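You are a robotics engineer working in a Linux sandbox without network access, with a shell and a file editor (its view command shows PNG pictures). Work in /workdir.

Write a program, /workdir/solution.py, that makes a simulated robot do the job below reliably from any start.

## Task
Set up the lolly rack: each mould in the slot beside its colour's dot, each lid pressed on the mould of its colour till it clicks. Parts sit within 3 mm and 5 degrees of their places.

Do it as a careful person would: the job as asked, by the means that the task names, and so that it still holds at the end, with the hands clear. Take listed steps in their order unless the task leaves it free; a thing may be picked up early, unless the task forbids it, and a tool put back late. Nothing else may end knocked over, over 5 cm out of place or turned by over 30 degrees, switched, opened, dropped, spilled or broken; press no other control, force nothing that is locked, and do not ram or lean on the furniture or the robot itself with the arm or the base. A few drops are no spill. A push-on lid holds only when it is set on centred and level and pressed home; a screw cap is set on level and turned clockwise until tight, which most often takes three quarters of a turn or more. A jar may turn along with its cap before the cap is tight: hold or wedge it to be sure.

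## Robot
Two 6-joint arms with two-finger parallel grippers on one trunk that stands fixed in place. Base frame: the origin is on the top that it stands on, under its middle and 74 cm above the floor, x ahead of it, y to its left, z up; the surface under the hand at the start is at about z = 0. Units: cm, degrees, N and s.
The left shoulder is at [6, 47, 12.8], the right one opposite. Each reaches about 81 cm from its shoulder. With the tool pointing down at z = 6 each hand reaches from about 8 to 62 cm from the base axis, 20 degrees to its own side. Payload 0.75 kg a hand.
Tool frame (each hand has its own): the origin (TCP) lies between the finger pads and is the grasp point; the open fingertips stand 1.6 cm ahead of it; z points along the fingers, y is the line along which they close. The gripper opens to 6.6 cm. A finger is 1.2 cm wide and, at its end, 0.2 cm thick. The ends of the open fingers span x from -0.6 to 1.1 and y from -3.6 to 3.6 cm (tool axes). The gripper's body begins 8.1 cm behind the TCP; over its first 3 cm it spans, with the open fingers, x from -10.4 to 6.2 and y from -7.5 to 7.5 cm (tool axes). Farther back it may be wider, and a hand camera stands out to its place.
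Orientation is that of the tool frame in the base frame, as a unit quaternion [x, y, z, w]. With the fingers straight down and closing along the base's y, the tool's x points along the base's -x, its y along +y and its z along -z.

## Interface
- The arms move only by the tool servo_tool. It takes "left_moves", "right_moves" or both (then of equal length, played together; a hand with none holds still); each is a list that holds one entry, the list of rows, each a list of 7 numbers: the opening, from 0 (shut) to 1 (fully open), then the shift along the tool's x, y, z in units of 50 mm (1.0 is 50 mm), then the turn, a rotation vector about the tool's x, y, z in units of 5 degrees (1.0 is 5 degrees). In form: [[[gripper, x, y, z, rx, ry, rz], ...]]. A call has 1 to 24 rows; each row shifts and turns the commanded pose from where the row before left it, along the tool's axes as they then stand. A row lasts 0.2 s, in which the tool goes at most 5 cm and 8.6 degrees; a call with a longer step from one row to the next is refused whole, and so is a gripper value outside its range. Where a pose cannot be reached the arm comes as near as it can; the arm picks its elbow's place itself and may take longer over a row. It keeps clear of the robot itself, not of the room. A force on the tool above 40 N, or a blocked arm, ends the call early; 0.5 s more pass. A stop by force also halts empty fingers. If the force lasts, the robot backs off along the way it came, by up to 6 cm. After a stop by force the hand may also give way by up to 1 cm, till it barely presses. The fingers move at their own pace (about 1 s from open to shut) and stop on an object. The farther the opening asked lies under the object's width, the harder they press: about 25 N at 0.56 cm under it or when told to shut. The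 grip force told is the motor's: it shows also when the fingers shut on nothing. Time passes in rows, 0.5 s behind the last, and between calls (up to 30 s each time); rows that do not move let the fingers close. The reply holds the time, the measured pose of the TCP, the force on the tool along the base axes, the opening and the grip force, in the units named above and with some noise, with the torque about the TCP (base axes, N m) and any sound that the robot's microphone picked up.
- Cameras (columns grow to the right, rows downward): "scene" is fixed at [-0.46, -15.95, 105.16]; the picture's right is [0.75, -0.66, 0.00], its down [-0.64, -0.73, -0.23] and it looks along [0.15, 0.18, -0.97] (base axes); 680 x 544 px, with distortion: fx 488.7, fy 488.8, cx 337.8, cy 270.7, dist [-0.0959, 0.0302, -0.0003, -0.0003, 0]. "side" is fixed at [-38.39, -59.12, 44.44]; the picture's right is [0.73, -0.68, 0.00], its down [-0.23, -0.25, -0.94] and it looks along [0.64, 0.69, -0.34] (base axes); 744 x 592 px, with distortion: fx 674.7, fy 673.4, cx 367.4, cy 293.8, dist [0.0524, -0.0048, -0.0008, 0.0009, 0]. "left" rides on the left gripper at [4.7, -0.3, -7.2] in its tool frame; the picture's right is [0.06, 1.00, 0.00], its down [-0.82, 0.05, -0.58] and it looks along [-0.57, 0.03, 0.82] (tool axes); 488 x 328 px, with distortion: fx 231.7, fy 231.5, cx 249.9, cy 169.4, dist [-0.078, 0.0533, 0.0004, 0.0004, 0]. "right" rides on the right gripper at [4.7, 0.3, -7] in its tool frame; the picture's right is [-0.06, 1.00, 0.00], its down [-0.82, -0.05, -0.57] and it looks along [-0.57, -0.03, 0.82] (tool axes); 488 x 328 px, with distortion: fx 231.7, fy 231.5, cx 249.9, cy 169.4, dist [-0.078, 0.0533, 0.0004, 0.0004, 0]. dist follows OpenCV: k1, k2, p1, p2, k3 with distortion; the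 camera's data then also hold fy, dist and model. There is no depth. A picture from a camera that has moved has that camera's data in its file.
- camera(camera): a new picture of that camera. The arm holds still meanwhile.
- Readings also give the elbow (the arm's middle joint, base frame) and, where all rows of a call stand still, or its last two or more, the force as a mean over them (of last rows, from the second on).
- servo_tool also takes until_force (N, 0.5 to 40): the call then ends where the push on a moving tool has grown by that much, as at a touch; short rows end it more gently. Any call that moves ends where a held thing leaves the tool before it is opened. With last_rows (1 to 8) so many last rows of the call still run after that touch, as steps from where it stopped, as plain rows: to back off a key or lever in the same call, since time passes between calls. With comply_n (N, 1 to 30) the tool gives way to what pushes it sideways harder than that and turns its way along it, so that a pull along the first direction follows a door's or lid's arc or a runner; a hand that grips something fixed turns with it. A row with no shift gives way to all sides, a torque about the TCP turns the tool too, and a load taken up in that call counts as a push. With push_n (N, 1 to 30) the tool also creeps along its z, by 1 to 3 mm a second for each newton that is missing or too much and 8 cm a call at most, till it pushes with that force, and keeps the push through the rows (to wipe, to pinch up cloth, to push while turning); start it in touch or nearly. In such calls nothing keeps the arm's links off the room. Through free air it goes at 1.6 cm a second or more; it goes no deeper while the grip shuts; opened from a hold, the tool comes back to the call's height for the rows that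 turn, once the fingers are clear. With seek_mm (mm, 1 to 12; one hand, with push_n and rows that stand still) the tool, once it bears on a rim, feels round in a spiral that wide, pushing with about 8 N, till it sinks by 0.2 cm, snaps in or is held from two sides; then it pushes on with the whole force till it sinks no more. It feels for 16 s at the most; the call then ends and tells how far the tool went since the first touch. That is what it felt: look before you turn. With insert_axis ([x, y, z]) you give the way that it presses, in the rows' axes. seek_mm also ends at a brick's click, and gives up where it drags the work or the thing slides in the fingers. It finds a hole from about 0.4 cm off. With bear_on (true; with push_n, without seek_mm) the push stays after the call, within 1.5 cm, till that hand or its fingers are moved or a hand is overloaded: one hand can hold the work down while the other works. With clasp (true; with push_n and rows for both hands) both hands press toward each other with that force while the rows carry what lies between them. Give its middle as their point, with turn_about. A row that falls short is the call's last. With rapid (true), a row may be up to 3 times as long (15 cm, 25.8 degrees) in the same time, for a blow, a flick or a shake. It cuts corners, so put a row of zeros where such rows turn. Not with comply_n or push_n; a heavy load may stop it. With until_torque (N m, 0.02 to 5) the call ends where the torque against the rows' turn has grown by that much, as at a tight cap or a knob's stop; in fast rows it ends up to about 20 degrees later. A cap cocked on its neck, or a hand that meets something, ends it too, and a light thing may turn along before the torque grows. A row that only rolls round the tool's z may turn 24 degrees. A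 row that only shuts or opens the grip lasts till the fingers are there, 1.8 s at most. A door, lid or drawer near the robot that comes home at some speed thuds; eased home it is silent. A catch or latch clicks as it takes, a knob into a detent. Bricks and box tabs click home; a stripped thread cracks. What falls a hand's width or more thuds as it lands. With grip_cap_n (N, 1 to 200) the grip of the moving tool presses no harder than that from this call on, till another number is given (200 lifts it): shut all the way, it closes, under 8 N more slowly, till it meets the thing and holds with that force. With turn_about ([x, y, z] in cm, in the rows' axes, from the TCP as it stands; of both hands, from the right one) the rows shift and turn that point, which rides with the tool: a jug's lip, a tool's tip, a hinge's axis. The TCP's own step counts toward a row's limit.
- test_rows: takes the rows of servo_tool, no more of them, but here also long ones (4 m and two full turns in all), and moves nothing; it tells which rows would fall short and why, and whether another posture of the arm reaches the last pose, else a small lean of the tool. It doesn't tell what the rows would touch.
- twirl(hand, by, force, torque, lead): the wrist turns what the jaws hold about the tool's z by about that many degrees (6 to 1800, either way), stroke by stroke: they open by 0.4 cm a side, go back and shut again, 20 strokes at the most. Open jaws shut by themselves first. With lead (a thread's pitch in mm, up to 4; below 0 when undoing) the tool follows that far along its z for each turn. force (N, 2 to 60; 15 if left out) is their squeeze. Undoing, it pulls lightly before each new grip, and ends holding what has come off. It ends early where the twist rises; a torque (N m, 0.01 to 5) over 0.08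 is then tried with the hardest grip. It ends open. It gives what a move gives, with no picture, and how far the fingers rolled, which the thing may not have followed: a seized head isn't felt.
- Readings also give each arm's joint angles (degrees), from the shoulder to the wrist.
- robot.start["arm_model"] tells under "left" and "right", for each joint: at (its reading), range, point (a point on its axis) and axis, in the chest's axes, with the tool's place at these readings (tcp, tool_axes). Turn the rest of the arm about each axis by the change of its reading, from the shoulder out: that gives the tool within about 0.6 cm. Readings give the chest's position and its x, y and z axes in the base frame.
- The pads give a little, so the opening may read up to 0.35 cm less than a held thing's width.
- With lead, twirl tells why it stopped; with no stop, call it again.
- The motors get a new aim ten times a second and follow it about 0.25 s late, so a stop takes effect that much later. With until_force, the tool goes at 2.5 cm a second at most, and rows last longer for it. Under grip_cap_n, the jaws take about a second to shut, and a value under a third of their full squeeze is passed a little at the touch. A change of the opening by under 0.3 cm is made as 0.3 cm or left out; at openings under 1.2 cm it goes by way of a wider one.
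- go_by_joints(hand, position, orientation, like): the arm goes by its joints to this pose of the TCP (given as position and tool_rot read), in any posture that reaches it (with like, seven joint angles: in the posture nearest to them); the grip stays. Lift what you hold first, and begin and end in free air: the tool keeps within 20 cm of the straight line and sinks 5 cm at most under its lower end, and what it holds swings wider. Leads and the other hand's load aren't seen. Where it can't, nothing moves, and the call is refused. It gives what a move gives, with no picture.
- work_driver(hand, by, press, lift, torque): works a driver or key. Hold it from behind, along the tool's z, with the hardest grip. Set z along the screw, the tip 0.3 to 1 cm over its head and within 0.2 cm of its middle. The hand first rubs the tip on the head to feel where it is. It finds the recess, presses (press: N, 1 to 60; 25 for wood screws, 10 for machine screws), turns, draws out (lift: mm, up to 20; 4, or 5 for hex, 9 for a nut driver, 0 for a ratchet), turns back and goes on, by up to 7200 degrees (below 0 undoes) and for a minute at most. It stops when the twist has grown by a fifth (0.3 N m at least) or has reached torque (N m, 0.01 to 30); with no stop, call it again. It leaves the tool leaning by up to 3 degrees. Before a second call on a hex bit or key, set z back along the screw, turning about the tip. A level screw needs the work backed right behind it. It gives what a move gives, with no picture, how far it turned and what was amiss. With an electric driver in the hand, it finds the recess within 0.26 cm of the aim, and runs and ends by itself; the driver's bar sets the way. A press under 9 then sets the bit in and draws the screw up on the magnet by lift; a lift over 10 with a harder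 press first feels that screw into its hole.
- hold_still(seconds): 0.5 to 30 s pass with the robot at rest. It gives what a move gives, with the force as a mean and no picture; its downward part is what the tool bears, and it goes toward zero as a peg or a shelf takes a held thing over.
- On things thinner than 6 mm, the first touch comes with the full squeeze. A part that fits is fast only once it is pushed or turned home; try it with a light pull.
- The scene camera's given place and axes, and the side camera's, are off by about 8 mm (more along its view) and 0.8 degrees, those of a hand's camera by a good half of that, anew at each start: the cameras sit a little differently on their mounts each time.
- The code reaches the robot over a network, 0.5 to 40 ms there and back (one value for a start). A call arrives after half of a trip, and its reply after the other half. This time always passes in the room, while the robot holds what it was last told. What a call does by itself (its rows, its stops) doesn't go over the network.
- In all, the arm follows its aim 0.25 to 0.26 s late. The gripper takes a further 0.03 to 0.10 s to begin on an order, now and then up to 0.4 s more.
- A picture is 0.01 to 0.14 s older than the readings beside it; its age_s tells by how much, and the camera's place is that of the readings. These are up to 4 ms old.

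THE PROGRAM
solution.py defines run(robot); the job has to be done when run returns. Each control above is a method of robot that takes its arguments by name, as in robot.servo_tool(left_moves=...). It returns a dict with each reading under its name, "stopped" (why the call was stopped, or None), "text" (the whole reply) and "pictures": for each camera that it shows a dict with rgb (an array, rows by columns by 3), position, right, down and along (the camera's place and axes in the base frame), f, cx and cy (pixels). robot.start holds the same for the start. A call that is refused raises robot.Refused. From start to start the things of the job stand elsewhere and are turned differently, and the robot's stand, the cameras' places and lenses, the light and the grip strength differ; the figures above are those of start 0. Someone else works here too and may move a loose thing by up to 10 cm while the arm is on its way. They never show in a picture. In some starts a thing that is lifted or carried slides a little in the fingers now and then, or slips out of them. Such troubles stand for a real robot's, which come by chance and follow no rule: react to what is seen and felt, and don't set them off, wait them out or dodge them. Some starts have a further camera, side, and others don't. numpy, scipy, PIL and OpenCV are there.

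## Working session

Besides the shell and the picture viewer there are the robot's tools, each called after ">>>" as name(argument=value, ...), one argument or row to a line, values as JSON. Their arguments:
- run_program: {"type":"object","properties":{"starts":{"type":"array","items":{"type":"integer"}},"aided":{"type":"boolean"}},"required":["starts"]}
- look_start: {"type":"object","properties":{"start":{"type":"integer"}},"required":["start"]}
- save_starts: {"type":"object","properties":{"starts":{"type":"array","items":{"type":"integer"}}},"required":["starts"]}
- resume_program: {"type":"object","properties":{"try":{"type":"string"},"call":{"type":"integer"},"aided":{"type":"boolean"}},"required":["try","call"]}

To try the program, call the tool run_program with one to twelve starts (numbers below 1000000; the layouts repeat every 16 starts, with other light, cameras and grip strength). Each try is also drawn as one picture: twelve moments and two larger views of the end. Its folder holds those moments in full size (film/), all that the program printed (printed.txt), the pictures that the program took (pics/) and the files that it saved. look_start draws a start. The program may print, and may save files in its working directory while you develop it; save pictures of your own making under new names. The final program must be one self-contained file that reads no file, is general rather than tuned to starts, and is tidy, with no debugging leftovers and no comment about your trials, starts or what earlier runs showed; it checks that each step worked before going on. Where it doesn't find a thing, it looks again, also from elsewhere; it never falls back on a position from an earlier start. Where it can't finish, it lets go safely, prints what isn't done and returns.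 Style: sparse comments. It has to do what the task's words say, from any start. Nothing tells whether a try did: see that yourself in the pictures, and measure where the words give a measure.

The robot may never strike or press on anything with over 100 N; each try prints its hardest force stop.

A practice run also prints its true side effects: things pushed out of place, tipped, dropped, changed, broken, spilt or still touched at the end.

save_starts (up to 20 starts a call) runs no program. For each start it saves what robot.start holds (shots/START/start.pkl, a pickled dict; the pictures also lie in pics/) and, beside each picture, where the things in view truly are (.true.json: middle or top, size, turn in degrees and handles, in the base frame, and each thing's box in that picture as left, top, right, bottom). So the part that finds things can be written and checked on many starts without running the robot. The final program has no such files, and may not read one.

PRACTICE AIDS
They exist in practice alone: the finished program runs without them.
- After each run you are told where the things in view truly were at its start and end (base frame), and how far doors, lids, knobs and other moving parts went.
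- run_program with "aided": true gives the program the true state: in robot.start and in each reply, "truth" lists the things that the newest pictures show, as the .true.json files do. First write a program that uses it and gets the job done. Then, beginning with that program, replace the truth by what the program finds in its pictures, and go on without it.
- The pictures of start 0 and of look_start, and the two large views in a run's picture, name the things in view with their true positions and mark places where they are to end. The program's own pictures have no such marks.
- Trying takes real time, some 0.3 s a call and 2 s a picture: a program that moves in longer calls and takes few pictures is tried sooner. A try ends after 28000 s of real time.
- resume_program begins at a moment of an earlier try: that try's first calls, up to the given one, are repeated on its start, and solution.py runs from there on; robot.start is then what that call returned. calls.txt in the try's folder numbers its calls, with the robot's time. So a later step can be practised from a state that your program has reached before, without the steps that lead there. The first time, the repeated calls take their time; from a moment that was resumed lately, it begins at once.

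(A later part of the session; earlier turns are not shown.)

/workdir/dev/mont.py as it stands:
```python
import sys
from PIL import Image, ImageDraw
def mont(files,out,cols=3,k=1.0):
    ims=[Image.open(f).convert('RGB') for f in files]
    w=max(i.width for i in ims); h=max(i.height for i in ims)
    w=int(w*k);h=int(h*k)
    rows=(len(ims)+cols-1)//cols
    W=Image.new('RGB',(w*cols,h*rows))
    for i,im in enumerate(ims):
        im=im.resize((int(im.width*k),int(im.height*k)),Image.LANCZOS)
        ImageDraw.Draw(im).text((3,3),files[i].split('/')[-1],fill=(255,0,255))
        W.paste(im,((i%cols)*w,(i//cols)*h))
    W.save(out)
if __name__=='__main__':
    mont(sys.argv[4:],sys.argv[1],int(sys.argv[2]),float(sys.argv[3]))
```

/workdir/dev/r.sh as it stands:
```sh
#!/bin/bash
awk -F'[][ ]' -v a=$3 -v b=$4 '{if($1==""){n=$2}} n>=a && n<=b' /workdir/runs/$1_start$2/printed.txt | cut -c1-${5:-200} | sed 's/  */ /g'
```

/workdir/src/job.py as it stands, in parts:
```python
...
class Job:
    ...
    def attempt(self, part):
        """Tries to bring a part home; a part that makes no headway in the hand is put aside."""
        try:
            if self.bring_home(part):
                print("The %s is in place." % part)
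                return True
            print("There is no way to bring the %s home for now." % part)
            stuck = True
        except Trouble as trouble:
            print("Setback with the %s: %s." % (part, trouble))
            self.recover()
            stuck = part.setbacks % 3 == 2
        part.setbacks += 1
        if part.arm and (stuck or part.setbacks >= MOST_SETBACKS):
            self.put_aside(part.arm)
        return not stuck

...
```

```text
truly, at the start (base frame, cm): lolly rack middle [18.4, -1.1, 4.1], turned 74.0 degrees; red mould middle [36.7, 39.7, 4.4], turned -38.0 degrees; yellow mould middle [23.6, 25.7, 4.4], turned 145.0 degrees; green mould middle [15.6, 16.8, 4.4], turned 158.0 degrees; blue mould middle [25.2, 34.4, 4.4], turned -109.0 degrees; red lid middle [34.8, -36.3, 1.8], turned -109.0 degrees; yellow lid middle [11.9, -27.7, 1.8], turned -179.0 degrees; green lid middle [45.6, -23.2, 1.8], turned -171.0 degrees; blue lid middle [25.9, -35.3, 1.8], turned 52.0 degrees; leaflet middle [51.3, 6.1, 13.3], turned -90.0 degrees; lid holder middle [32.3, -27.9, 3.4], turned -104.0 degrees
truly, at the end (base frame, cm): lolly rack middle [18.4, -1.0, 4.1], turned 74.0 degrees; red mould middle [20.0, -6.1, 5.0], turned -106.0 degrees; yellow mould middle [22.5, 2.5, 5.0], turned 74.0 degrees; green mould middle [14.3, -4.5, 5.0], turned 74.0 degrees; blue mould middle [16.7, 4.1, 5.0], turned -106.0 degrees; red lid middle [20.0, -6.1, 8.9], turned -107.0 degrees; yellow lid middle [22.5, 2.5, 8.9], turned 74.0 degrees; green lid middle [14.3, -4.5, 8.9], turned -106.0 degrees; blue lid middle [16.7, 4.1, 8.9], turned -107.0 degrees; lid holder middle [32.3, -27.9, 3.4], turned -104.0 degrees
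] plan red lid fit
[421 658s]    rack left True share 0.98 n 121 moved [ 0.07 -0.02  0.04 -0.09  0.18 -0.05]
[421 658s]    held red lid q 0.87 w 1.08 change [-0.02  0.02  0.07  0.24  0.03 -0.56] vs Hy-14 [ 0.   -0.    0.16  0.37 -0.55 -0.52] true [20.0, -6.1, 19.0] yaw -106.0 tilt 1
[423 660s]    rack left True share 0.98 n 118 moved [ 0.03 -0.01  0.03  0.01  0.25  0.  ]
[423 660s]    held red lid q 0.88 w 1.08 change [ 0.01  0.   -0.04 -0.12  0.03  0.25] vs Hy-14 [ 0.01 -0.    0.12  0.26 -0.51 -0.27] true [20.0, -6.2, 15.7] yaw -106.0 tilt 0
[424 662s]    down z 17.9 F [ 0.6 -3.1  0.5] off [ 0.11 -0.03 -0.28  0.09  0.07 -0.02]
[425 663s]    down z 17.0 F [-0.3 -0.3  0.6] off [ 0.13 -0.01 -0.28 -0.02 -0.02 -0.22]
[426 666s]    down z 14.0 F [-0.4  0.  -0.8] off [ 0.26  0.04 -0.43  0.14 -0.14  0.17]
[427 666s]    rack left True share 0.71 n 101 moved [ 0.    0.    0.01 -0.17  0.01  0.05]
[427 666s]    held red lid q 0.84 w 1.08 change [-0.01  0.    0.03 -0.06  0.02 -0.15] vs Hy-14 [ 0.   -0.    0.16  0.19 -0.49 -0.42] true [20.2, -6.2, 9.9] yaw -106.0 tilt 0
[430 670s]    settle 3 calls [ 0.25  0.03 -0.18] -> [-0.02 -0.   -0.   -0.17  0.26 -0.04]
[431 670s]    rack left True share 0.72 n 106 moved [ 0.02 -0.01 -0.02 -0.1   0.    0.02]
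[431 670s]    held red lid q 0.83 w 1.08 change [ 0.    0.   -0.01 -0.03  0.03  0.16] vs Hy-14 [ 0.01  0.    0.15  0.16 -0.46 -0.26] true [20.0, -6.2, 10.0] yaw -107.0 tilt 1
[432 672s]    down z 12.7 F [ 0.3  1.2 -0.4] off [ 0.06 -0.02 -0.02  0.01  0.14 -0.15]
[433 673s]    lean 5 F [ 0.06 -0.67  0.45] off [ 0.07  0.05 -0.11  0.18  0.13 -0.06] h 0.17
[434 674s]    lean 9 F [ 0.03 -1.12  2.51] off [ 0.08  0.07 -0.05  0.19  0.28 -0.18] h 0.12
[435 675s]    lean 13 F [ 0.78 -2.2   9.6 ] off [ 0.08  0.05 -0.02  0.11  0.22 -0.07] h 0.10
[436 677s]    lean 17 F [ 0.44 -1.42 12.39] off [ 0.08  0.05 -0.01  0.04  0.31 -0.08] h 0.09
[437 678s]     heard: snap
[437 678s]    lean 21 F [ 0.89 -4.35 14.57] off [ 0.06  0.05 -0.09  0.04  0.31 -0.07] h 0.00
[438 679s]    lean 0 F [-1.32  1.43 -0.9 ] off [ 0.01  0.01  0.08  0.02  0.16 -0.03] h 0.08
[441 682s]    rack left True share 0.93 n 130 moved [ 0.01 -0.03  0.01 -0.05  0.14 -0.04]
[441 682s]    see red lid q 0.78 [-0.    0.06  0.09 -0.04  0.11 -0.35] true [20.0, -6.1, 8.9] yaw -107.0 tilt 0
The red lid is in place.
[446 693s]    rack scene True share 0.99 n 184 moved [-0.01  0.05 -0.01 -0.01 -0.01  0.03]
[446 693s] survey  
The rack is set up.
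[446 693s] END real 783s cpu 62s setbacks 1

start 62: the program ran to its end; ended at 763 s after 492 calls; force stops 0; side effects: none; picture: runs/018_start62/film.png
truly, at the start (base frame, cm): lolly rack middle [24.7, -15.4, 4.1], turned -178.0 degrees; red mould middle [43.2, 23.7, 4.4], turned 91.0 degrees; yellow mould middle [42.4, 6.5, 4.4], turned -157.0 degrees; green mould middle [15.4, 18.9, 4.4], turned 7.0 degrees; blue mould middle [17.1, 34.7, 4.4], turned -155.0 degrees; red lid middle [37.1, -37.0, 1.8], turned 45.0 degrees; yellow lid middle [19.3, -29.5, 1.8], turned -133.0 degrees; green lid middle [46.9, -37.8, 1.8], turned 88.0 degrees; blue lid middle [29.3, -48.7, 6.7], turned 151.0 degrees; lid holder middle [34.7, -45.1, 3.4], turned -99.0 degrees
truly, at the end (base frame, cm): lolly rack middle [24.6, -15.2, 4.1], turned -177.0 degrees; red mould middle [28.9, -11.9, 5.0], turned 3.0 degrees; yellow mould middle [19.9, -12.3, 5.0], turned -177.0 degrees; green mould middle [29.3, -18.0, 5.0], turned 2.0 degrees; blue mould middle [20.4, -18.4, 5.0], turned -177.0 degrees; red lid middle [28.9, -11.9, 8.9], turned 3.0 degrees; yellow lid middle [19.9, -12.3, 8.9], turned 3.0 degrees; green lid middle [29.3, -18.0, 8.9], turned 3.0 degrees; blue lid middle [20.4, -18.4, 8.9], turned -177.0 degrees; lid holder middle [34.7, -45.1, 3.4], turned -99.0 degrees
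0.01  0.08 -0.11  0.01 -0.03] vs Hx36 [-0.04  0.09  0.11 -0.99 -0.28 -0.5 ] true [29.0, -12.0, 18.9] yaw 2.0 tilt 0
[463 722s]    rack left True share 0.95 n 56 moved [-0.   -0.07  0.04  0.1  -0.13 -0.02]
[463 722s]    held red lid q 0.72 w 1.82 change [ 0.01  0.   -0.04  0.4   0.03  0.15] vs Hx36 [-0.02  0.09  0.07 -0.6  -0.25 -0.34] true [29.0, -12.0, 15.5] yaw 2.0 tilt 0
[464 724s]    down z 18.0 F [ 0.4 -0.7 -0.8] off [-0.06 -0.01 -0.42  0.16  0.3  -0.05]
[465 725s]    down z 17.1 F [ 1.8 -4.1  0.4] off [ 0.03  0.02 -0.28  0.42  0.15  0.27]
[466 728s]    down z 14.1 F [ 0.6  0.4 -1. ] off [-0.02  0.07 -0.14  0.01  0.47  0.06]
[467 728s]    rack left True share 0.76 n 67 moved [-0.03  0.1   0.07 -0.13 -0.5   0.  ]
[467 728s]    held red lid q 0.61 w 1.87 change [-0.02 -0.   -0.01  0.68  0.03  0.65] vs Hx36 [-0.04  0.09  0.06  0.08 -0.22  0.3 ] true [29.0, -12.1, 10.2] yaw 2.0 tilt 1
[474 738s]    settle 7 calls [-0.03 -0.11  0.12] -> [ 0.02 -0.01  0.15  0.62  0.81 -0.19]
[475 738s]    rack left True share 0.82 n 85 moved [-0.06  0.13  0.08 -0.5  -0.55 -0.35]
[475 738s]    held red lid q 0.60 w 1.87 change [-0.    0.   -0.02 -0.02  0.03 -0.34] vs Hx36 [-0.05  0.1   0.04  0.06 -0.19 -0.04] true [29.0, -12.0, 10.2] yaw 3.0 tilt 0
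[476 741s]    down z 12.9 F [ 1.8 -3.3  1.3] off [ 0.   -0.03  0.27 -0.43  0.11  0.16]
[477 742s]    lean 5 F [ 0.6  -1.25  0.45] off [-0.03  0.08 -0.07  0.01 -0.11 -0.28] h 0.33
[478 744s]    lean 9 F [ 0.94 -3.29  2.02] off [-0.07  0.13 -0.09  0.11 -0.01 -0.23] h 0.24
[479 745s]    lean 13 F [ 0.77 -2.54  3.34] off [-0.07  0.13 -0.03  0.16 -0.06 -0.12] h 0.21
[480 746s]    lean 17 F [ 2.96 -6.87  7.36] off [-0.11  0.12 -0.12  0.16 -0.11 -0.27] h 0.09
[481 748s]    lean 21 F [ 3.53 -6.97 13.01] off [-0.1   0.12 -0.02  0.16 -0.11 -0.27] h 0.07
[482 749s]    lean 25 F [ 2.3  -5.29 14.86] off [-0.11  0.13 -0.01  0.26 -0.05 -0.38] h 0.06
[483 750s]     heard: snap
[483 750s]    lean 29 F [ 3.73 -9.49 17.05] off [-0.06  0.17 -0.09  0.09 -0.04 -0.29] h -0.03
[484 752s]    lean 0 F [ 1.72 -3.77  0.16] off [-0.03 -0.02  0.01  0.07  0.08 -0.03] h -0.02
[487 756s]    rack left True share 0.95 n 78 moved [0.02 0.1  0.01 0.14 0.08 0.41]
[487 756s]    see red lid q 0.73 [-0.11  0.12  0.07  1.68 -0.24  0.55] true [28.9, -11.9, 8.9] yaw 3.0 tilt 0
The red lid is in place.
[492 763s]    rack scene True share 1.00 n 118 moved [-0.01  0.11  0.02 -0.01 -0.07  0.27]
[492 763s] survey  
The rack is set up.
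[492 763s] END real 826s cpu 70s setbacks 1

start 63: the program ran to its end; ended at 868 s after 547 calls; force stops 0; side effects: none; picture: runs/018_start63/film.png
truly, at the start (base frame, cm): lolly rack middle [25.9, -7.5, 4.1], turned -50.0 degrees; red mould middle [35.5, 29.3, 4.4], turned -78.0 degrees; yellow mould middle [34.7, 8.5, 4.4], turned 170.0 degrees; green mould middle [13.7, 12.4, 4.4], turned -119.0 degrees; blue mould middle [14.4, 32.1, 4.4], turned 69.0 degrees; red lid middle [37.1, -33.5, 1.8], turned 86.0 degrees; yellow lid middle [19.9, -34.6, 1.8], turned -176.0 degrees; green lid middle [47.4, -36.9, 1.8], turned 162.0 degrees; blue lid middle [29.5, -43.0, 6.8], turned -102.0 degrees; leaflet middle [54.0, -2.8, 13.3], turned -97.0 degrees; lid holder middle [32.5, -43.6, 3.4], turned -102.0 degrees
truly, at the end (base frame, cm): lolly rack middle [25.8, -7.5, 4.1], turned -50.0 degrees; red mould middle [20.6, -5.9, 5.0], turned 130.0 degrees; yellow mould middle [26.6, -12.9, 5.0], turned 130.0 degrees; green mould middle [25.1, -2.1, 5.0], turned -50.0 degrees; blue mould middle [31.1, -8.9, 5.0], turned 130.0 degrees; red lid middle [20.6, -5.9, 8.9], turned 130.0 degrees; yellow lid middle [26.6, -12.9, 8.9], turned -49.0 degrees; green lid middle [25.1, -2.1, 8.9], turned 131.0 degrees; blue lid middle [31.1, -8.9, 8.9], turned -50.0 degrees; leaflet middle [54.0, -2.8, 13.3], turned -97.0 degrees; lid holder middle [32.5, -43.6, 3.4], turned -102.0 degrees
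9] true [20.8, -6.0, 18.8] yaw 130.0 tilt 1
[517 827s]    rack left True share 1.00 n 36 moved [0.   0.   0.   0.03 0.02 0.  ]
[517 827s]    held red lid q 0.88 w 1.07 change [-0.    0.01 -0.01 -0.2  -0.02 -0.27] vs Hy14 [-0.08 -0.01  0.11  0.26 -0.18 -0.08] true [20.7, -5.9, 15.7] yaw 130.0 tilt 1
[518 829s]    down z 18.0 F [-0.3  1.7 -1.3] off [-0.14 -0.03 -0.25  0.21  0.4  -0.31]
[519 830s]    down z 17.1 F [ 0.9 -3.7  2.1] off [-0.12 -0.03 -0.08  0.12  0.33 -0.03]
[520 833s]    down z 14.1 F [-0.5 -1.5 -1.5] off [-0.06  0.07 -0.27  0.47  0.34 -0.04]
[521 833s]    rack left True share 0.96 n 71 moved [ 0.04 -0.08  0.   -0.05  0.2  -0.07]
[521 833s]    held red lid q 0.85 w 1.07 change [-0.    0.01  0.01 -0.22 -0.01 -0.24] vs Hy14 [-0.09 -0.    0.13  0.04 -0.2  -0.32] true [20.6, -5.8, 10.0] yaw 130.0 tilt 1
[528 842s]    settle 7 calls [-0.1   0.18 -0.01] -> [-0.07 -0.03 -0.13 -0.25 -0.21 -0.02]
[529 842s]    rack left True share 1.00 n 65 moved [ 0.03 -0.09 -0.    0.02  0.23 -0.11]
[529 842s]    held red lid q 0.83 w 1.07 change [ 0.01 -0.   -0.01  0.05 -0.02 -0.01] vs Hy14 [-0.08 -0.01  0.12  0.1  -0.21 -0.33] true [20.7, -6.0, 9.9] yaw 130.0 tilt 1
[530 844s]    down z 12.9 F [ 0.7 -0.3 -1.4] off [-0.07 -0.1   0.13 -0.11  0.31 -0.09]
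[531 845s]    lean 5 F [ 0.26 -1.63  0.41] off [-0.07 -0.03 -0.02 -0.11  0.31 -0.1 ] h 0.38
[532 846s]    lean 9 F [ 0.85 -2.11  4.34] off [-0.05  0.07 -0.21  0.3   0.38 -0.08] h 0.16
[533 848s]    lean 13 F [ 0.9  -3.51  9.61] off [-0.07  0.06 -0.01  0.15  0.32 -0.1 ] h 0.16
[534 849s]    lean 17 F [ 0.42 -2.19 13.04] off [-0.06  0.07 -0.01  0.21  0.16 -0.19] h 0.15
[535 850s]    lean 21 F [ 0.81 -1.76 12.47] off [-0.08  0.1  -0.    0.11  0.21 -0.21] h 0.15
[536 852s]    lean 25 F [ 1.33 -3.23 14.48] off [-0.08  0.11 -0.01  0.11  0.21 -0.21] h 0.14
[537 853s]     heard: snap
[537 853s]    lean 29 F [ 1.97 -6.07 17.18] off [-0.06  0.08 -0.09  0.15  0.32 -0.11] h 0.05
[538 854s]    lean 0 F [ 0.24  1.14 -0.64] off [ 0.02  0.02  0.04 -0.1   0.05 -0.01] h 0.08
[541 858s]    rack left True share 0.95 n 42 moved [-0.03 -0.01 -0.02 -0.04  0.02  0.15]
[541 858s]    see red lid q 0.80 [ 0.04  0.03 -0.02  0.1  -0.04 -0.3 ] true [20.6, -5.9, 8.9] yaw 130.0 tilt 0
The red lid is in place.
[541 858s] FAKE rack hidden from the scene camera
[545 864s] survey  
[547 868s]    rack right True share 0.99 n 103 moved [-0.11  0.06  0.04 -0.03 -0.1  -0.09]
[547 868s] scan True
The rack is set up.
[547 868s] END real 925s cpu 79s setbacks 3
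```

```bash
cd /workdir && for s in 48 49 50 51 52 53 55 57 59 61 62 63; do echo "== $s"; grep -E "FAKE|scan|Setback|MOVED|STOPPED|While|no way" runs/018_start$s/printed.txt | sed -E 's/ [0-9]+s\]/]/; s/  +/ /g; s/Setback with the/SB/' | cut -c1-110; done
```

```text
== 48
[172] FAKE before inspect red mould [ 1.61 -5.19 0. ]
[299] FAKE before inspect green lid [ 0.13 -6.59 0. ]
[362] FAKE before inspect yellow lid [-0.14 -7.25 0. ]
[367] FAKE before take yellow lid [-5.12 4.92 0. ]
SB yellow lid: it was lost from sight.
[380] FAKE before take yellow lid [-5.33 -6.21 0. ]
SB yellow lid: it was lost from sight.
[394] FAKE before take yellow lid [-3.43 -0.38 0. ]
[456] FAKE rack hidden from the scene camera
[462] scan True
[479] FAKE rack [1.29 3.33 0. ] -9.493958520797824
SB red lid: the rack is not where it was.
== 49
[53] FAKE rack [ 4.46 -8.25 0. ] 2.2265611620133434
SB blue mould: the rack is not where it was.
[103] FAKE before take green mould [4.88 4.17 0. ]
SB green mould: it was lost from sight.
[163] FAKE rack [-8.62 -2.05 0. ] -0.6664181036599821
SB yellow mould: the rack is not where it was.
[232] FAKE before inspect blue lid [-0.62 -4.92 0. ]
[236] FAKE before take blue lid [2.32 3.7 0. ]
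SB blue lid: it was lost from sight.
[414] FAKE before inspect red lid [-2.89 -5.41 0. ]
[419] FAKE before take red lid [-3.71 -8.43 0. ]
SB red lid: it was lost from sight.
[428] FAKE before inspect red lid [ 2.66 -3.24 0. ]
== 50
[94] FAKE rack [-6.68 -3.57 0. ] -5.972880652439338
SB green mould: the rack is not where it was.
[105] FAKE rack [ 7.51 -3.11 0. ] -9.985567731163275
SB green mould: the rack is not where it was.
[174] FAKE before inspect red mould [ 2.05 -6.71 0. ]
[281] FAKE before inspect green lid [ 1.3 -7.81 0. ]
== 51
[89] FAKE before take green mould [-5.98 -3.3 0. ]
SB green mould: it was lost from sight.
[212] FAKE before inspect blue lid [-4.41 -3.98 0. ]
[320] FAKE before inspect yellow lid [-9.41 -0.09 0. ]
[377] FAKE before inspect red lid [-1.52 6.18 0. ]
[382] FAKE before take red lid [-1.48 3.57 0. ]
SB red lid: it was lost from sight.
[391] FAKE before inspect red lid [-3.98 5.38 0. ]
== 52
[46] FAKE rack [-6.83 6.91 0. ] 0.6508000929729398
SB blue mould: the rack is not where it was.
SB blue mould: it does not go home.
[131] STOPPED stopped in row 18 (left hand): the held thing left the tool; the commanded pose is now the measu
SB blue mould: the left arm was stopped: stopped in row 18 (left hand): the held thing left the tool; the comm
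[139] FAKE before inspect green mould [ 0.88 -4.97 0. ]
[205] FAKE before inspect yellow mould [-1.59 2.56 0. ]
[238] FAKE rack hidden from the scene camera
[245] scan True
[261] FAKE rack [ 8.55 -1.38 0. ] -3.339550518717793
SB red mould: the rack is not where it was.
[340] FAKE before inspect blue mould [0.69 7.39 0. ]
[381] FAKE before take blue lid [-8.36 -0.79 0. ]
SB blue lid: it was lost from sight.
[393] FAKE before inspect blue lid [ 0.97 -9.2 0. ]
[432] FAKE rack [-6.02 0.3 0. ] -10.150858212611224
SB blue lid: the rack is not where it was.
[584] FAKE before inspect red lid [-6.88 -3.36 0. ]
== 53
[38] FAKE before take blue mould [-2.1 2.35 0. ]
SB blue mould: it was lost from sight.
[61] FAKE rack [ 1.19 -2.93 0. ] 7.120957630416239
[62] STOPPED stopped in row 11 (left hand): the held thing left the tool; the commanded pose is now the measur
SB blue mould: the left arm was stopped: stopped in row 11 (left hand): the held thing left the tool; the comm
[150] FAKE rack [0.87 8.95 0. ] 2.925770639845135
SB green mould: the rack is not where it was.
[160] FAKE rack [5.35 3.82 0. ] -6.118571319937444
SB green mould: the rack is not where it was.
[169] FAKE rack [1.45 3.71 0. ] 7.32017413654177
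SB green mould: the rack is not where it was.
[175] STOPPED stopped in row 9 (right hand): the held thing left the tool; the commanded pose is now the measu
While putting a part aside: the right arm was stopped: stopped in row 9 (right hand): the held thing left the 
[184] FAKE before inspect yellow mould [ 4.8 -8.22 0. ]
[222] FAKE before take red mould [9.55 1.77 0. ]
SB red mould: it was lost from sight.
[233] FAKE before take red mould [8.72 4.34 0. ]
SB red mould: it was lost from sight.
[242] FAKE before inspect red mould [-3.3 8.93 0. ]
[265] FAKE before inspect red mould [-7.04 1.46 0. ]
[453] FAKE before take green lid [2.01 6.2 0. ]
[455] !!MOVED leaflet [52.8, -7.4, 13.3] -> [53.4, -7.2, 13.3] -91.0 0
SB green lid: it was lost from sight.
[530] FAKE before inspect yellow lid [-3.27 -4.68 0. ]
== 55
[37] FAKE before take blue mould [-4.57 1.2 0. ]
SB blue mould: it was lost from sight.
[46] FAKE before inspect blue mould [ 2.31 -3.34 0. ]
[116] FAKE before inspect yellow mould [-9.36 3.44 0. ]
[133] FAKE rack [-1.73 2.91 0. ] -7.55354598522181
SB yellow mould: the rack is not where it was.
[159] FAKE rack hidden from the scene camera
[165] scan True
[165] FAKE before inspect red mould [ 4.88 -0.59 0. ]
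There is no way to bring the blue lid home for now.
[312] FAKE rack hidden from the scene camera
[318] scan True
== 57
[63] FAKE rack hidden from the scene camera
[69] scan True
[102] FAKE before inspect yellow mould [-3.97 -5.43 0. ]
[176] FAKE before inspect blue lid [-0.7 -4.33 0. ]
[180] FAKE before take blue lid [-6.52 2.92 0. ]
SB blue lid: it was lost from sight.
[191] FAKE before inspect blue lid [1.09 6.43 0. ]
[248] FAKE before inspect green lid [3.64 6.35 0. ]
[266] FAKE rack [0.96 3.98 0. ] 1.4994736778308422
SB green lid: what the right hand holds is not clear.
[335] !!MOVED lolly rack [25.5, 17.2, 4.1] -> [25.2, 16.4, 4.1] -11.0 0
[335] !!MOVED red mould [20.5, 15.3, 5.0] -> [20.3, 14.4, 5.0] 169.0 0
[335] !!MOVED green mould [21.9, 21.1, 5.0] -> [21.4, 20.2, 5.0] 169.0 0
[335] !!MOVED blue mould [30.5, 19.1, 5.0] -> [30.1, 18.6, 5.0] 169.0 0
[335] !!MOVED blue lid [30.5, 19.1, 8.9] -> [30.1, 18.6, 8.9] 168.0 0
[373] FAKE rack [ 2.23 -5.53 0. ] -0.060135888862012266
SB green lid: it does not go home.
[403] FAKE rack [-0.07 4.5 0. ] 10.02435440897392
[436] !!MOVED blue mould [30.0, 18.4, 5.0] -> [30.5, 18.2, 5.0] 169.0 0
[436] !!MOVED blue lid [30.0, 18.4, 8.9] -> [30.5, 18.2, 8.9] 169.0 0
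SB green lid: the rack is not where it was.
[455] FAKE before inspect yellow lid [-3.92 0.24 0. ]
[564] FAKE before take green lid [ 8.44 -2.77 0. ]
SB green lid: it was lost from sight.
== 59
[49] FAKE rack [ 0.68 -3.66 0. ] -3.610963989133129
SB blue mould: the rack is not where it was.
[54] FAKE rack hidden from the scene camera
[61] scan True
[85] FAKE before inspect green mould [2.32 6.2 0. ]
[100] FAKE rack [3.37 0.33 0. ] 10.235031328600417
SB green mould: the rack is not where it was.
[110] FAKE rack [ 8.9 -4.43 0. ] -1.1927007065054696
SB green mould: the rack is not where it was.
[139] FAKE before inspect yellow mould [6.06 4.4 0. ]
[183] FAKE before take red mould [3.56 0.45 0. ]
[197] FAKE rack [ 1.11 -2.92 0. ] -4.790443529258245
SB red mould: the rack is not where it was.
[230] FAKE before inspect blue lid [-5.81 -0.44 0. ]
[274] FAKE rack hidden from the scene camera
[280] scan True
SB green lid: the right hand cannot get at it.
There is no way to bring the green lid home for now.
[353] FAKE before inspect red lid [-1.99 3.26 0. ]
[477] FAKE rack hidden from the scene camera
[483] scan True
== 61
[72] FAKE before inspect green mould [-5.71 -7.79 0. ]
[111] FAKE before inspect yellow mould [-2.34 3.26 0. ]
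[244] FAKE before take green lid [2.98 0.81 0. ]
SB green lid: it was lost from sight.
[250] FAKE rack hidden from the scene camera
[256] scan True
[382] FAKE before inspect red lid [-2.22 7.07 0. ]
== 62
[58] FAKE before inspect blue mould [-0.17 -5.81 0. ]
[92] FAKE before inspect green mould [-8.72 -1.22 0. ]
[214] FAKE before inspect red mould [2.19 6.78 0. ]
[230] FAKE rack [7.06 2.84 0. ] 2.998036686016741
SB red mould: the rack is not where it was.
== 63
[40] FAKE before take blue mould [-1.71 8.81 0. ]
SB blue mould: it was lost from sight.
[139] FAKE rack hidden from the scene camera
[145] scan True
[147] FAKE before take yellow mould [-0.62 -4.82 0. ]
SB yellow mould: it was lost from sight.
[152] FAKE rack hidden from the scene camera
[159] scan True
[159] FAKE before inspect yellow mould [-1.25 8.77 0. ]
[231] FAKE before take red mould [-4.85 -3.57 0. ]
SB red mould: it was lost from sight.
[236] FAKE rack hidden from the scene camera
[242] scan True
[290] FAKE rack hidden from the scene camera
[296] scan True
[337] FAKE before inspect green lid [ 0.88 -6.9 0. ]
[479] FAKE before inspect red lid [2.21 6.92 0. ]
[541] FAKE rack hidden from the scene camera
[547] scan True
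```

```bash
cd /workdir && dev/r.sh 018 52 46 132 175 | grep -v settle | sed 's/change//' | head -70
```

```text
[46 102s] held blue mould q 0.95 w 5.10  [ 0.01 -0.05 0. -0.36 -0. 0.16] vs Hx7 [-0.01 0.01 0.07 -0.27 0.09 0.49] true [25.0, 48.8, 15.7] yaw -40.0 tilt 0
[46 102s] plan blue mould fit
[46 102s] FAKE rack [-6.83 6.91 0. ] 0.6508000929729398
[48 106s] rack left False share 0.25 n 36 moved [ 0.49 0.77 -0.08 0.44 -0.37 0.07]
Setback with the blue mould: the rack is not where it was.
[54 114s] held blue mould q 0.96 w 5.10  [ 0.1 -0.01 0.66 -0.29 -0.72 -0.48] vs Hx7 [ 0.09 0. 0.73 -0.56 -0.63 0.01] true [24.3, 51.1, 26.8] yaw -89.0 tilt 6
[56 115s] rack scene False share 0.19 n 48 moved [ 0.15 1.46 -0.04 0.07 -0.04 -0.37]
[56 115s] rack scene True share 1.00 n 243 moved [-0.02 0.01 0.06 0.04 -0.03 0. ]
[56 115s] survey bm:24,52/6 gm:19,26/4 ym:43,24/0 rm:35,34/0 bl:27,-17/104 gl:41,-28/102 yl:14,-29/103 rl:36,-21/104 
[56 115s] plan blue mould fit
[58 124s] rack left True share 0.81 n 116 moved [ 0.3 -0.21 -0.13 -0.2 -0.04 -0.37]
[58 124s] held blue mould q 1.00 w 5.10  [-0.02 -0. 0.09 -0.01 -1.94 0.08] vs Hx7 [ 0.07 -0. 0.82 -0.57 -2.57 0.09] true [30.8, -1.4, 14.4] yaw -141.0 tilt 1
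[67 135s] rack left True share 0.77 n 125 moved [ 0.09 -0.02 -0. -0.24 -0.04 -0.1 ]
[67 135s] held blue mould q 1.00 w 5.10  [ 0.01 -0. -0.01 0.23 0.09 0.23] vs Hx7 [ 0.08 -0. 0.81 -0.33 -2.48 0.32] true [31.0, -1.6, 12.7] yaw -141.0 tilt 3
[68 137s] down z 17.5 F [ 0.4 -0.1 2.2] off [-0.06 0.1 0.4 -0.38 -0.04 -0.23]
[69 139s] down z 16.8 F [ 1.6 -2.6 11.7] off [ 0.05 -0.01 1.02 -1.02 -0.48 0.03]
[72 145s] held blue mould q 0.96 w 5.10  [ 0.01 -0. -0.09 -0.19 3.86 -0.18] vs Hx7 [ 0.09 -0.01 0.71 -0.52 1.38 0.15] true [24.0, 51.2, 26.9] yaw -90.0 tilt 8
[74 150s] rack left True share 0.78 n 122 moved [ 0.05 -0. 0.01 -0.25 -0.04 -0.02]
[74 150s] held blue mould q 0.98 w 5.10  [ 0.03 0. 0.61 0.49 -4.46 0.12] vs Hx7 [ 0.12 -0.01 1.33 -0.04 -3.08 0.25] true [31.2, -1.8, 13.7] yaw -141.0 tilt 2
[83 162s] rack left True share 0.80 n 125 moved [ 0.01 -0.02 0. -0.24 -0.16 -0.09]
[83 162s] held blue mould q 0.99 w 5.10  [-0. 0. -0.01 0.06 -0.12 0.05] vs Hx7 [ 0.12 -0. 1.32 0.02 -3.21 0.3 ] true [31.0, -1.5, 13.2] yaw -141.0 tilt 3
[84 163s] down z 18.1 F [ 2.6 -4.1 8.7] off [-0.05 0.06 0.37 -0.48 -0.28 -0.2 ]
[85 165s] down z 17.4 F [ 4.1 -5.2 12.8] off [ 0.03 -0. 1. -1.2 -0.66 -0.07]
[88 171s] held blue mould q 0.94 w 5.10  [ 0.06 -0. 0.12 -0.28 2.82 -0.19] vs Hx7 [ 0.18 -0.01 1.44 -0.26 -0.39 0.12] true [24.2, 51.1, 26.2] yaw -90.0 tilt 6
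[90 176s] rack left True share 0.86 n 130 moved [-0.01 -0.02 -0.01 -0.07 -0.03 0.01]
[90 176s] held blue mould q 0.96 w 5.10  [-0.03 0.01 0.08 0.39 -2.38 0.14] vs Hx7 [ 0.15 -0. 1.51 0.13 -2.77 0.25] true [31.2, -1.4, 14.3] yaw -141.0 tilt 0
[96 183s] rack left True share 0.82 n 125 moved [ 0.01 0.02 -0. -0.19 -0.13 -0.03]
[96 183s] held blue mould q 0.96 w 5.10  [-0. 0. -0. 0.02 -0.01 -0.01] vs Hx7 [ 0.15 -0. 1.51 0.15 -2.78 0.24] true [30.8, -1.3, 13.1] yaw -141.0 tilt 3
[97 185s] down z 18.2 F [-1.5 4.5 -2.3] off [-0.02 0.05 0.37 -0.03 -0.13 -0.17]
[98 187s] down z 17.5 F [-2.6 4.9 -1.2] off [-0.06 0.15 1.03 -0.85 -0.46 -0.1 ]
Setback with the blue mould: it does not go home.
[104 196s] held blue mould q 0.94 w 5.10  [ 0.03 -0.01 -0.13 -0.37 3.73 -0.24] vs Hx7 [ 0.17 -0.01 1.38 -0.22 0.95 0.01] true [24.0, 51.3, 26.4] yaw -90.0 tilt 8
[106 196s] rack scene True share 1.00 n 242 moved [-0.18 0.11 0.04 0.02 -0.04 0.24]
[106 196s] survey bm:24,52/8 gm:19,26/4 ym:43,24/0 rm:35,34/0 bl:27,-17/104 gl:41,-28/102 yl:14,-29/103 rl:36,-21/104 
[106 196s] plan blue mould fit
[108 206s] rack left True share 0.86 n 129 moved [ 0.18 -0.07 -0.04 -0.17 -0.09 -0.17]
[108 206s] held blue mould q 0.95 w 5.10  [-0.03 0.01 0.1 0.4 -2.33 0.23] vs Hx7 [ 0.14 -0.01 1.47 0.18 -1.38 0.23] true [30.9, -1.8, 14.2] yaw -141.0 tilt 1
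[117 217s] rack left True share 0.79 n 124 moved [ 0.04 -0.04 -0.01 -0.21 -0.07 -0.07]
[117 217s] held blue mould q 0.97 w 5.10  [-0. -0. 0. 0.09 -0.05 0.07] vs Hx7 [ 0.14 -0.01 1.48 0.27 -1.42 0.31] true [31.0, -1.5, 13.0] yaw -141.0 tilt 2
[118 219s] down z 18.2 F [ 1.8 -2.3 4.1] off [-0.05 0.07 0.37 -0.35 -0.21 -0.08]
[119 220s] down z 17.5 F [ 0.2 -0.3 5.2] off [ 0.07 -0.03 0.99 -1.26 -0.62 0.24]
[122 227s] held blue mould q 0.92 w 5.10  [ 0.03 -0. -0.14 -0.15 4.83 -0.07] vs Hx14 [ 0.24 -0.01 1.32 0.15 -3.59 0.22] true [23.8, 51.0, 26.3] yaw -90.0 tilt 1
[124 232s] rack left True share 0.84 n 128 moved [ 0.01 -0.01 -0.02 -0.11 -0.08 0.03]
[124 232s] held blue mould q 0.96 w 5.10  [-0.05 0. 0.11 -0.11 -2.06 -0.13] vs Hx7 [ 0.12 -0.01 1.44 0.02 1.34 0.1 ] true [31.3, -1.4, 14.5] yaw -141.0 tilt 0
[127 235s] rack left True share 0.80 n 125 moved [ 0.01 -0.02 -0.04 -0.19 -0.07 -0.04]
[127 235s] held blue mould q 0.97 w 5.10  [ 0.01 0. -0.03 0.25 0.21 0.07] vs Hx7 [ 0.13 -0. 1.41 0.27 1.55 0.17] true [31.1, -1.3, 13.3] yaw -141.0 tilt 2
[128 237s] down z 18.1 F [ 0.8 -1.7 3.9] off [-0. -0.05 0.36 -0.27 -0.26 -0.14]
[129 238s] down z 17.4 F [ 2.3 -4.5 11.4] off [ 0.09 -0.11 0.99 -1.17 -0.67 0.07]
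[131 245s] STOPPED stopped in row 18 (left hand): the held thing left the tool; the commanded pose is now the measured one
[131 245s] heard: thud, thud
Setback with the blue mould: the left arm was stopped: stopped in row 18 (left hand): the held thing left the tool; the commanded pose is now the measured one.
```

```bash
cd /workdir && python3 dev/mont.py dev/a.png 2 0.8 runs/018_start52/ov/{054,058,067,072}_left.jpg
```

```text
(no output)
```

View /workdir/dev/a.png

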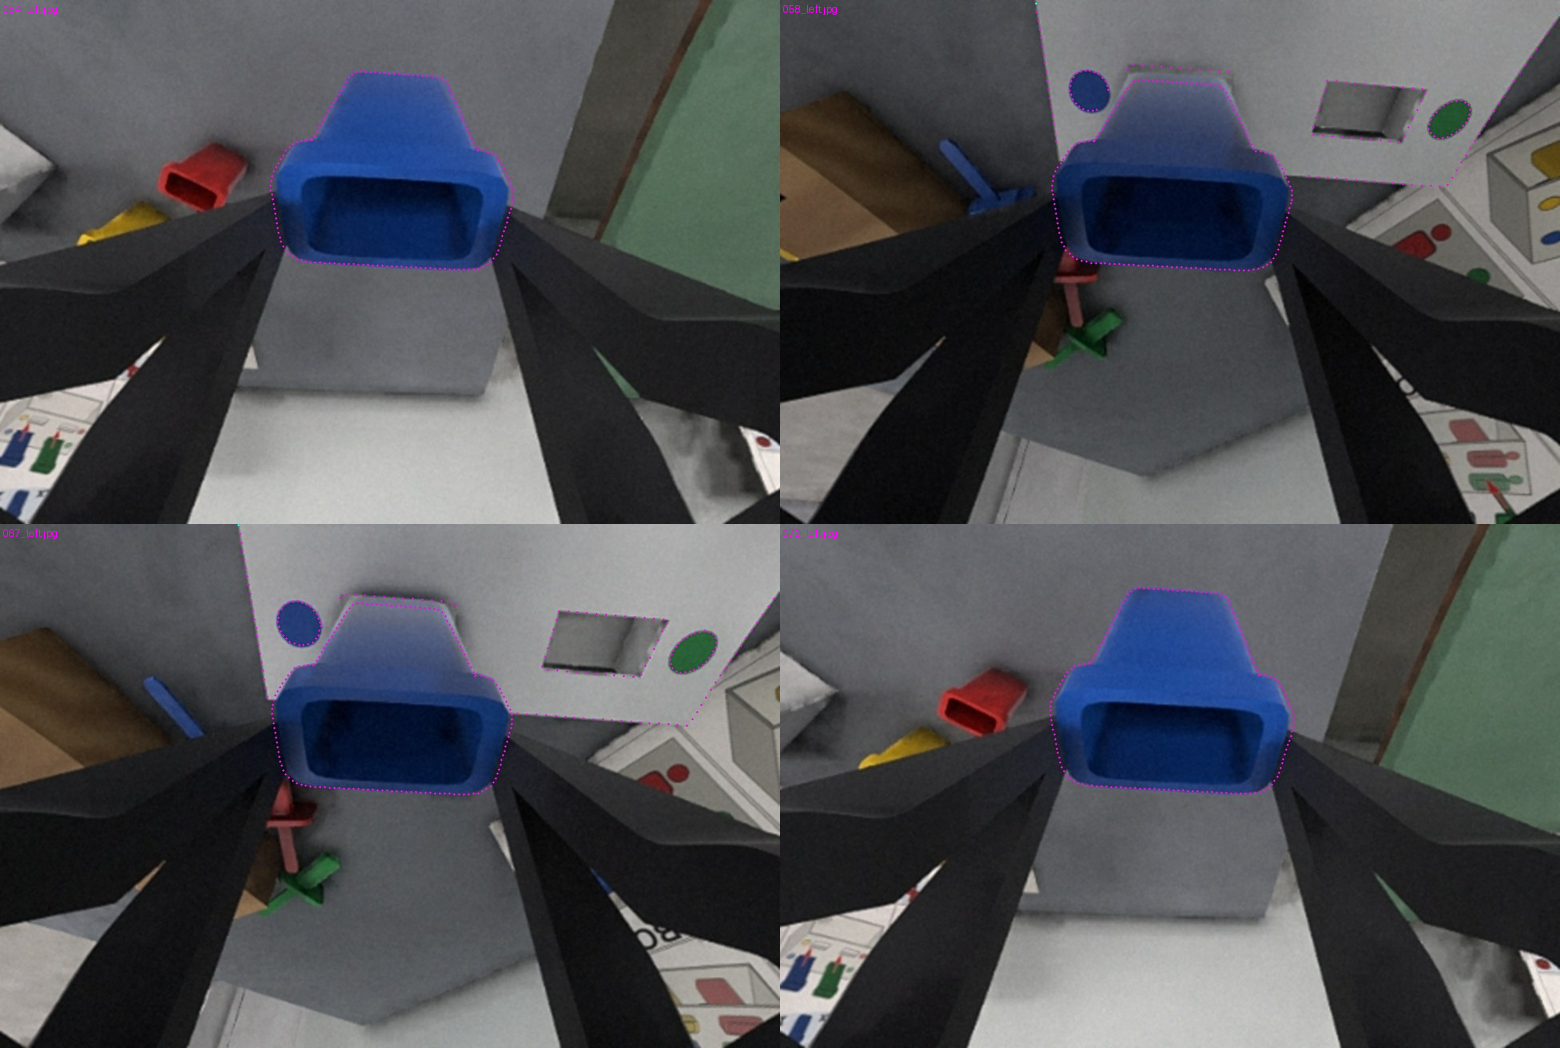

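```bash
cd /workdir && cat src/vision.py
```

```text
from kin import *


# Pictures and the fitting of shapes to them.

TINTS = {"red": (0, 11, 17, 0.30, 0.50), "yellow": (47, 9, 13, 0.36, 0.56), "green": (132, 24, 36, 0.18, 0.36),
         "blue": (222, 14, 24, 0.25, 0.45), "wood": (27, 8, 12, 0.2, 0.32)}


def sample(image, uv, outside=None):
    uv = np.asarray(uv, np.float32)
    border = {"borderMode": cv2.BORDER_REPLICATE} if outside is None else {"borderValue": outside}
    if uv.ndim == 2:
        return sample(image, uv[None], outside)[0] if len(uv) else np.zeros(0)
    return cv2.remap(image, uv[..., 0], uv[..., 1], cv2.INTER_LINEAR, **border)


def fill(mask, outlines, grow=0):
    """Paints the convex hulls of sets of pixels."""
    for uv in outlines:
        hull = cv2.convexHull(np.rint(np.clip(uv, -3000, 3000) * 4).astype(np.int32))
        cv2.fillConvexPoly(mask, hull, 1, shift=2)
        if grow:
            cv2.polylines(mask, [hull], True, 1, 2 * grow, shift=2)
    return mask


class View:
    """A white-balanced picture with its camera's lens and pose, and the boxes that may block the sight."""

    def __init__(self, name, data):
        self.name = name
        rgb = np.asarray(data["rgb"])[:, :, :3].astype(np.float32)
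        self.size = np.array(rgb.shape[1::-1])
        some = rgb[::4, ::4].reshape(-1, 3)
        grey = some[(some.max(1) > 45) & (some.max(1) < 245) & (np.ptp(some, axis=1) < 0.3 * some.max(1))]
        if len(grey) > 200:
            rgb /= np.median(grey / grey.mean(1, keepdims=True), axis=0) ** np.float32(0.7)
        self.rgb = rgb
        self.hue, self.saturation, self.value = cv2.split(cv2.cvtColor(cv2.GaussianBlur(rgb, (0, 0), 0.6), cv2.COLOR_RGB2HSV))
        self.light, self.white = np.log(self.value + 5), np.log(rgb.min(2) + 60)
        self.tints = {}
        self.f = np.array([data["f"], data.get("fy", data["f"])], float)
        self.c = np.array([data["cx"], data["cy"]], float)
        self.dist = np.array(data.get("dist", np.zeros(5)), float)
        u, _, vt = np.linalg.svd(np.array([data["right"], data["down"], data["along"]], float).T)
        self.T = self.given = pose(u @ vt, data["position"])
        self.blockers, self.glare = TABLE, False

    @property
    def eye(self):
        return self.T[:3, 3]

    def tint(self, colour, faint=False):
        """How surely each pixel has that colour, from 0 to 1; with faint, a pale sheen of it counts too."""
        if colour not in self.tints:
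            hue, near, far, pale, full = TINTS[colour]
            alike = ramp(np.abs((self.hue - hue + 180) % 360 - 180), far, near)
            sure = alike * ramp(self.saturation, pale, full) * ramp(self.saturation * self.value, 6, 13)
            self.tints[colour] = sure, 0.6 * sure + 0.4 * alike * ramp(self.saturation * self.value / (self.value + 15), 0.02, 0.16)
        return self.tints[colour][faint]

    def local(self, pts):
        return (pts - self.eye) @ self.T[:3, :3]

    def scale(self, point):
        """Pixels per cm there."""
        return self.f[0] / max(self.local(point)[2], 3)

    def project(self, pts):
        cam = self.local(pts)
        n = cam[..., :2] / np.maximum(cam[..., 2:], 0.3)
        x, y = n[..., 0], n[..., 1]
        k1, k2, p1, p2, k3 = self.dist
        r2 = np.minimum(x * x + y * y, 1.9)
        bent = n * (1 + r2 * (k1 + r2 * (k2 + r2 * k3)))[..., None]
        bent[..., 0] += 2 * p1 * x * y + p2 * (r2 + 2 * x * x)
        bent[..., 1] += 2 * p2 * x * y + p1 * (r2 + 2 * y * y)
        return bent * self.f + self.c

    def ray(self, uv):
        K = np.array([[self.f[0], 0, self.c[0]], [0, self.f[1], self.c[1]], [0, 0, 1]])
        return unit(self.T[:3, :3] @ np.append(cv2.undistortPoints(np.array([[uv]], float), K, self.dist), 1))

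    def on_plane(self, uv, z):
        d = self.ray(uv)
        return self.eye + d * (z - self.eye[2]) / min(d[2], -1e-3)

    def within(self, uv, border=3):
        return ((uv > border) & (uv < self.size - 1 - border)).all(-1)

    def shows(self, pts):
        return self.within(self.project(pts)) & (self.local(pts)[:, 2] > 1) & ~hidden(self.eye, pts, self.blockers)

    def mask(self, pieces, grow=0):
        ahead = [p for p in pieces if self.local(p)[:, 2].max() > 0.5]
        return fill(np.zeros(self.size[::-1], np.uint8), [self.project(p) for p in ahead], grow) > 0


def along_loop(view, loop, spacing):
    """Points along a closed line in space, their pixels and outward normals in the picture."""
    uv = view.project(loop)
    step = np.roll(uv, -1, 0) - uv
    length = np.minimum(norm(step), 600) + 1e-9
    ends = np.cumsum(length)
    s = np.arange(spacing / 2, ends[-1], spacing)
    i = np.searchsorted(ends, s)
    t = 1 - (ends[i] - s) / length[i]
    far = np.maximum(view.local(loop)[:, 2], 0.3)
    t = t * far[i] / (t * far[i] + (1 - t) * np.roll(far, -1)[i])
    pts = loop[i] + t[:, None] * (np.roll(loop, -1, 0) - loop)[i]
    sense = np.sign(np.sum(uv[:, 0] * step[:, 1] - uv[:, 1] * step[:, 0]))
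    return pts, view.project(pts), sense * unit(step[i, ::-1] * (1, -1))


def inside(polygon, uv):
    edge, to = np.roll(polygon, -1, 0) - polygon, uv[:, None] - polygon
    side = edge[:, 0] * to[..., 1] - edge[:, 1] * to[..., 0]
    return (side >= 0).all(1) | (side <= 0).all(1)


def hull_of(view, piece):
    return piece[cv2.convexHull(view.project(piece).astype(np.float32), returnPoints=False)[:, 0]]


def outline(view, pieces, spacing):
    """Points on the silhouette of a union of convex pieces."""
    loops = [hull_of(view, p) for p in pieces]
    hulls = [view.project(loop) for loop in loops]
    found = []
    for k, loop in enumerate(loops):
        pts, uv, normals = along_loop(view, loop, spacing)
        keep = np.ones(len(pts), bool)
        for hull in hulls[:k] + hulls[k + 1:]:
            keep &= ~inside(hull, uv + 2 * normals)
        found.append((pts[keep], uv[keep], normals[keep]))
    return [np.vstack(column) for column in zip(*found)]


def find_edges(view, image, pts, uv, normals, reach, least):
    """Looks along each normal for where the image falls. Gives the points that have such an edge, the normals,
    the edges' distances in pixels, their weights, and how many points were looked at."""
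    keep = view.shows(pts) & view.within(uv, reach / 2 + 3)
    pts, uv, normals = pts[keep], uv[keep], normals[keep]
    if not len(pts):
        return pts, normals, np.zeros(0), np.zeros(0), 0
    t = np.arange(-reach - 3, reach + 3.1, 0.5)
    across = uv[:, None] + t[None, :, None] * normals[:, None]
    total = np.cumsum(sample(image, across), axis=1)
    k = np.arange(6, len(t) - 6)
    fall = (total[:, k - 1] - total[:, k - 5] - total[:, k + 4] + total[:, k]) / 4
    best = np.argmax(fall * (1 - 0.35 * np.abs(t[k]) / reach), axis=1)
    rows = np.arange(len(pts))
    strength, best = fall[rows, best], best + 6
    near = sample(view.rgb, across)[rows[:, None], best[:, None] + np.arange(-5, 6)]
    change = near[:, 0] + near[:, 1] - near[:, -1] - near[:, -2]
    slope = np.maximum(np.einsum("ijk,ik->ij", near[:, :-2] - near[:, 2:], change), 0) ** 2
    distance = t[best] + slope @ np.arange(-2, 2.1, 0.5) / (slope.sum(1) + 1e-6)
    good = strength > least
    return pts[good], normals[good], distance[good], np.minimum(strength[good] / (2.5 * least), 1), len(pts)


def rack_lines(view, T):
    """The rack top's edges with the normals pointing away from the white."""
    spacing = np.clip(0.5 * view.scale(T[:3, 3]), 2.5, 6)
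    pts, uv, normals = along_loop(view, apply(T, ring(10.5, 6.5, 0)), spacing)
    side = ((view.project(pts - RACK_TOP * T[:3, 2]) - uv) * normals).sum(1)
    keep = (side < 0) | (side > 12)  # a side wall seen as a thin strip blurs the edge
    found = [(pts[keep], uv[keep], normals[keep])]
    for sx, sy in QUADRANTS:
        for loop, (x, y), share in ((ring(*SLOT_HALF, 0), SLOT, 1.0), (ring(DOT_RADIUS, DOT_RADIUS, 0, DOT_RADIUS), DOT, 0.5)):
            pts, uv, normals = along_loop(view, apply(T, loop + (sx * x, sy * y, 0)), spacing * share)
            found.append((pts, uv, -normals))
    pts, uv, normals = (np.vstack(column) for column in zip(*found))
    keep = ~hidden(view.eye, pts + 0.5 * unit(pts - view.eye), view.blockers)  # also what a collar only just covers
    return pts[keep], uv[keep], normals[keep]


def creases(view, shape, T, spacing, reach):
    """The lines within a part seen from above, with the normals pointing to their dark side."""
    rim, *floor = (apply(T, crease) for crease in shape.creases)
    pts, uv, normals = along_loop(view, rim, spacing)
    if floor:
        inner, at, way = along_loop(view, floor[0], spacing)
        keep, also, way = slice(None), inside(view.project(rim), at + (reach + 2) * way), -way
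    else:
        handle = hull_of(view, shape.at(T)[0])
        inner, at, way = along_loop(view, handle, spacing / 1.5)
        keep = ~inside(view.project(handle), uv)
        also = inside(view.project(rim), at + (reach + 2) * way) & ((inner - T[:3, 3]) @ T[:3, 2] < 1.2)
    return [np.vstack([a[keep], b[also]]) for a, b in ((pts, inner), (uv, at), (-normals, way))]


def edges_of(view, shape, colour, T, reach):
    if shape is RACK:
        return find_edges(view, view.white, *rack_lines(view, T), reach, 0.05)
    if shape is LEAFLET:
        return find_edges(view, view.white, *along_loop(view, apply(T, PAGE), 6), reach, 0.15)
    spacing = np.clip((0.6 if shape is HOLDER else 0.25) * view.scale(T[:3, 3]), 2, 8 if shape is HOLDER else 5)
    pts, uv, normals = outline(view, shape.at(T), spacing)
    if shape is HOLDER or spacing < 2.5 or between(T[:3, 2], view.eye - T[:3, 3]) > 60:
        return find_edges(view, view.tint(colour, reach <= 5), pts, uv, normals, reach, 0.1)
    # Sides seen at a grazing angle mirror what lies beyond them.
    height = (pts - T[:3, 3]) @ T[:3, 2] - shape.creases[0][0, 2]
    keep = (height > -0.05) | (between(T[:3, 2], view.eye - pts) > 28) | ((height < -2) & (not view.glare))
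    found = [find_edges(view, view.tint(colour, reach <= 5), pts[keep], uv[keep], normals[keep], reach, 0.1)]
    if reach <= 8:
        least = 0.1 if shape.name == "mould" else 0.06
        found.append(find_edges(view, view.light, *creases(view, shape, T, spacing, reach), reach, least))
    return [np.concatenate(column) for column in list(zip(*found))[:4]] + [sum(f[4] for f in found)]


class Fit:
    """Moves the pose T till the edges of its shape lie on those in the pictures. Holds the pose, what the
    pictures alone tell about it, and how many of its edges were found."""

    def __init__(self, views, shape, colour, T, prior, reaches=(10, 7, 5, 3, 2, 2), expected=None):
        expected, pull = T if expected is None else expected, np.linalg.inv(prior)
        for reach in reaches:
            rows, misses, weights, looked = [], [], [], 0
            for view in views:
                pts, normals, distance, weight, count = edges_of(view, shape, colour, T, reach)
                uv = view.project(pts)
                slope = np.stack([((view.project(pts + 0.01 * e) - uv) * normals).sum(1) / 0.01 for e in (X, Y, Z)], 1)
                rows.append(np.hstack([slope, np.cross(pts - T[:3, 3], slope)]))
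                misses.append(distance)
                weights.append(weight * min(1.0, 40 / max(len(pts), 1)))
                looked += count
            J, miss, weight = np.vstack(rows), np.concatenate(misses), np.concatenate(weights)
            step, back = np.zeros(6), offset(T, expected)
            for scale in (reach, reach / 2, reach / 4, reach / 4):
                w = weight / (1 + ((miss - J @ step) / scale) ** 2) / 0.5 ** 2
                self.information = J.T @ (J * w[:, None])
                step = np.linalg.solve(self.information + pull, J.T @ (w * miss) + pull @ back)
            T = nudged(T, step)
        self.T, self.matched = T, int((np.abs(miss - J @ step) < 1.0).sum())
        self.looked, self.share = looked, self.matched / max(looked, 1)


def slid(view, shape, colour, T, most):
    """T moved across the view, by up to so many cm, to where its lines best meet edges."""
    if shape is RACK:
        (pts, uv, normals), image, cap = rack_lines(view, T), view.white, 0.4
    else:
        (pts, uv, normals), image, cap = outline(view, shape.at(T), 3.0), view.tint(colour), 1.0
    scale = view.scale(T[:3, 3])
    pixels = min(most * scale, 70)
    stride = max(1.5, pixels / 14)
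    steps = np.arange(-pixels, pixels + 0.1, stride)
    shifts = np.stack(np.meshgrid(steps, steps), -1).reshape(-1, 2)
    keep = np.flatnonzero(view.shows(pts))
    keep = keep[::1 + len(keep) // 160]
    if len(keep) < 8:
        return T
    at, n = uv[keep] + shifts[:, None], normals[keep] * max(2.0, stride)
    score = (np.clip(sample(image, at - n) - sample(image, at + n), -cap / 2, cap) * view.within(at)).sum(1)
    return shifted(T, view.T[:3, :2] @ shifts[np.argmax(score * (1 - 0.15 * norm(shifts) / pixels))] / scale)


def reaches(view, T, within):
    """How far to look for edges in the rounds of a fit, in pixels, when the pose is known to within so many cm."""
    first = np.clip(within * view.scale(T[:3, 3]), 3, 16)
    return [int(r) for r in np.geomspace(first, 2, 6).round()]
```

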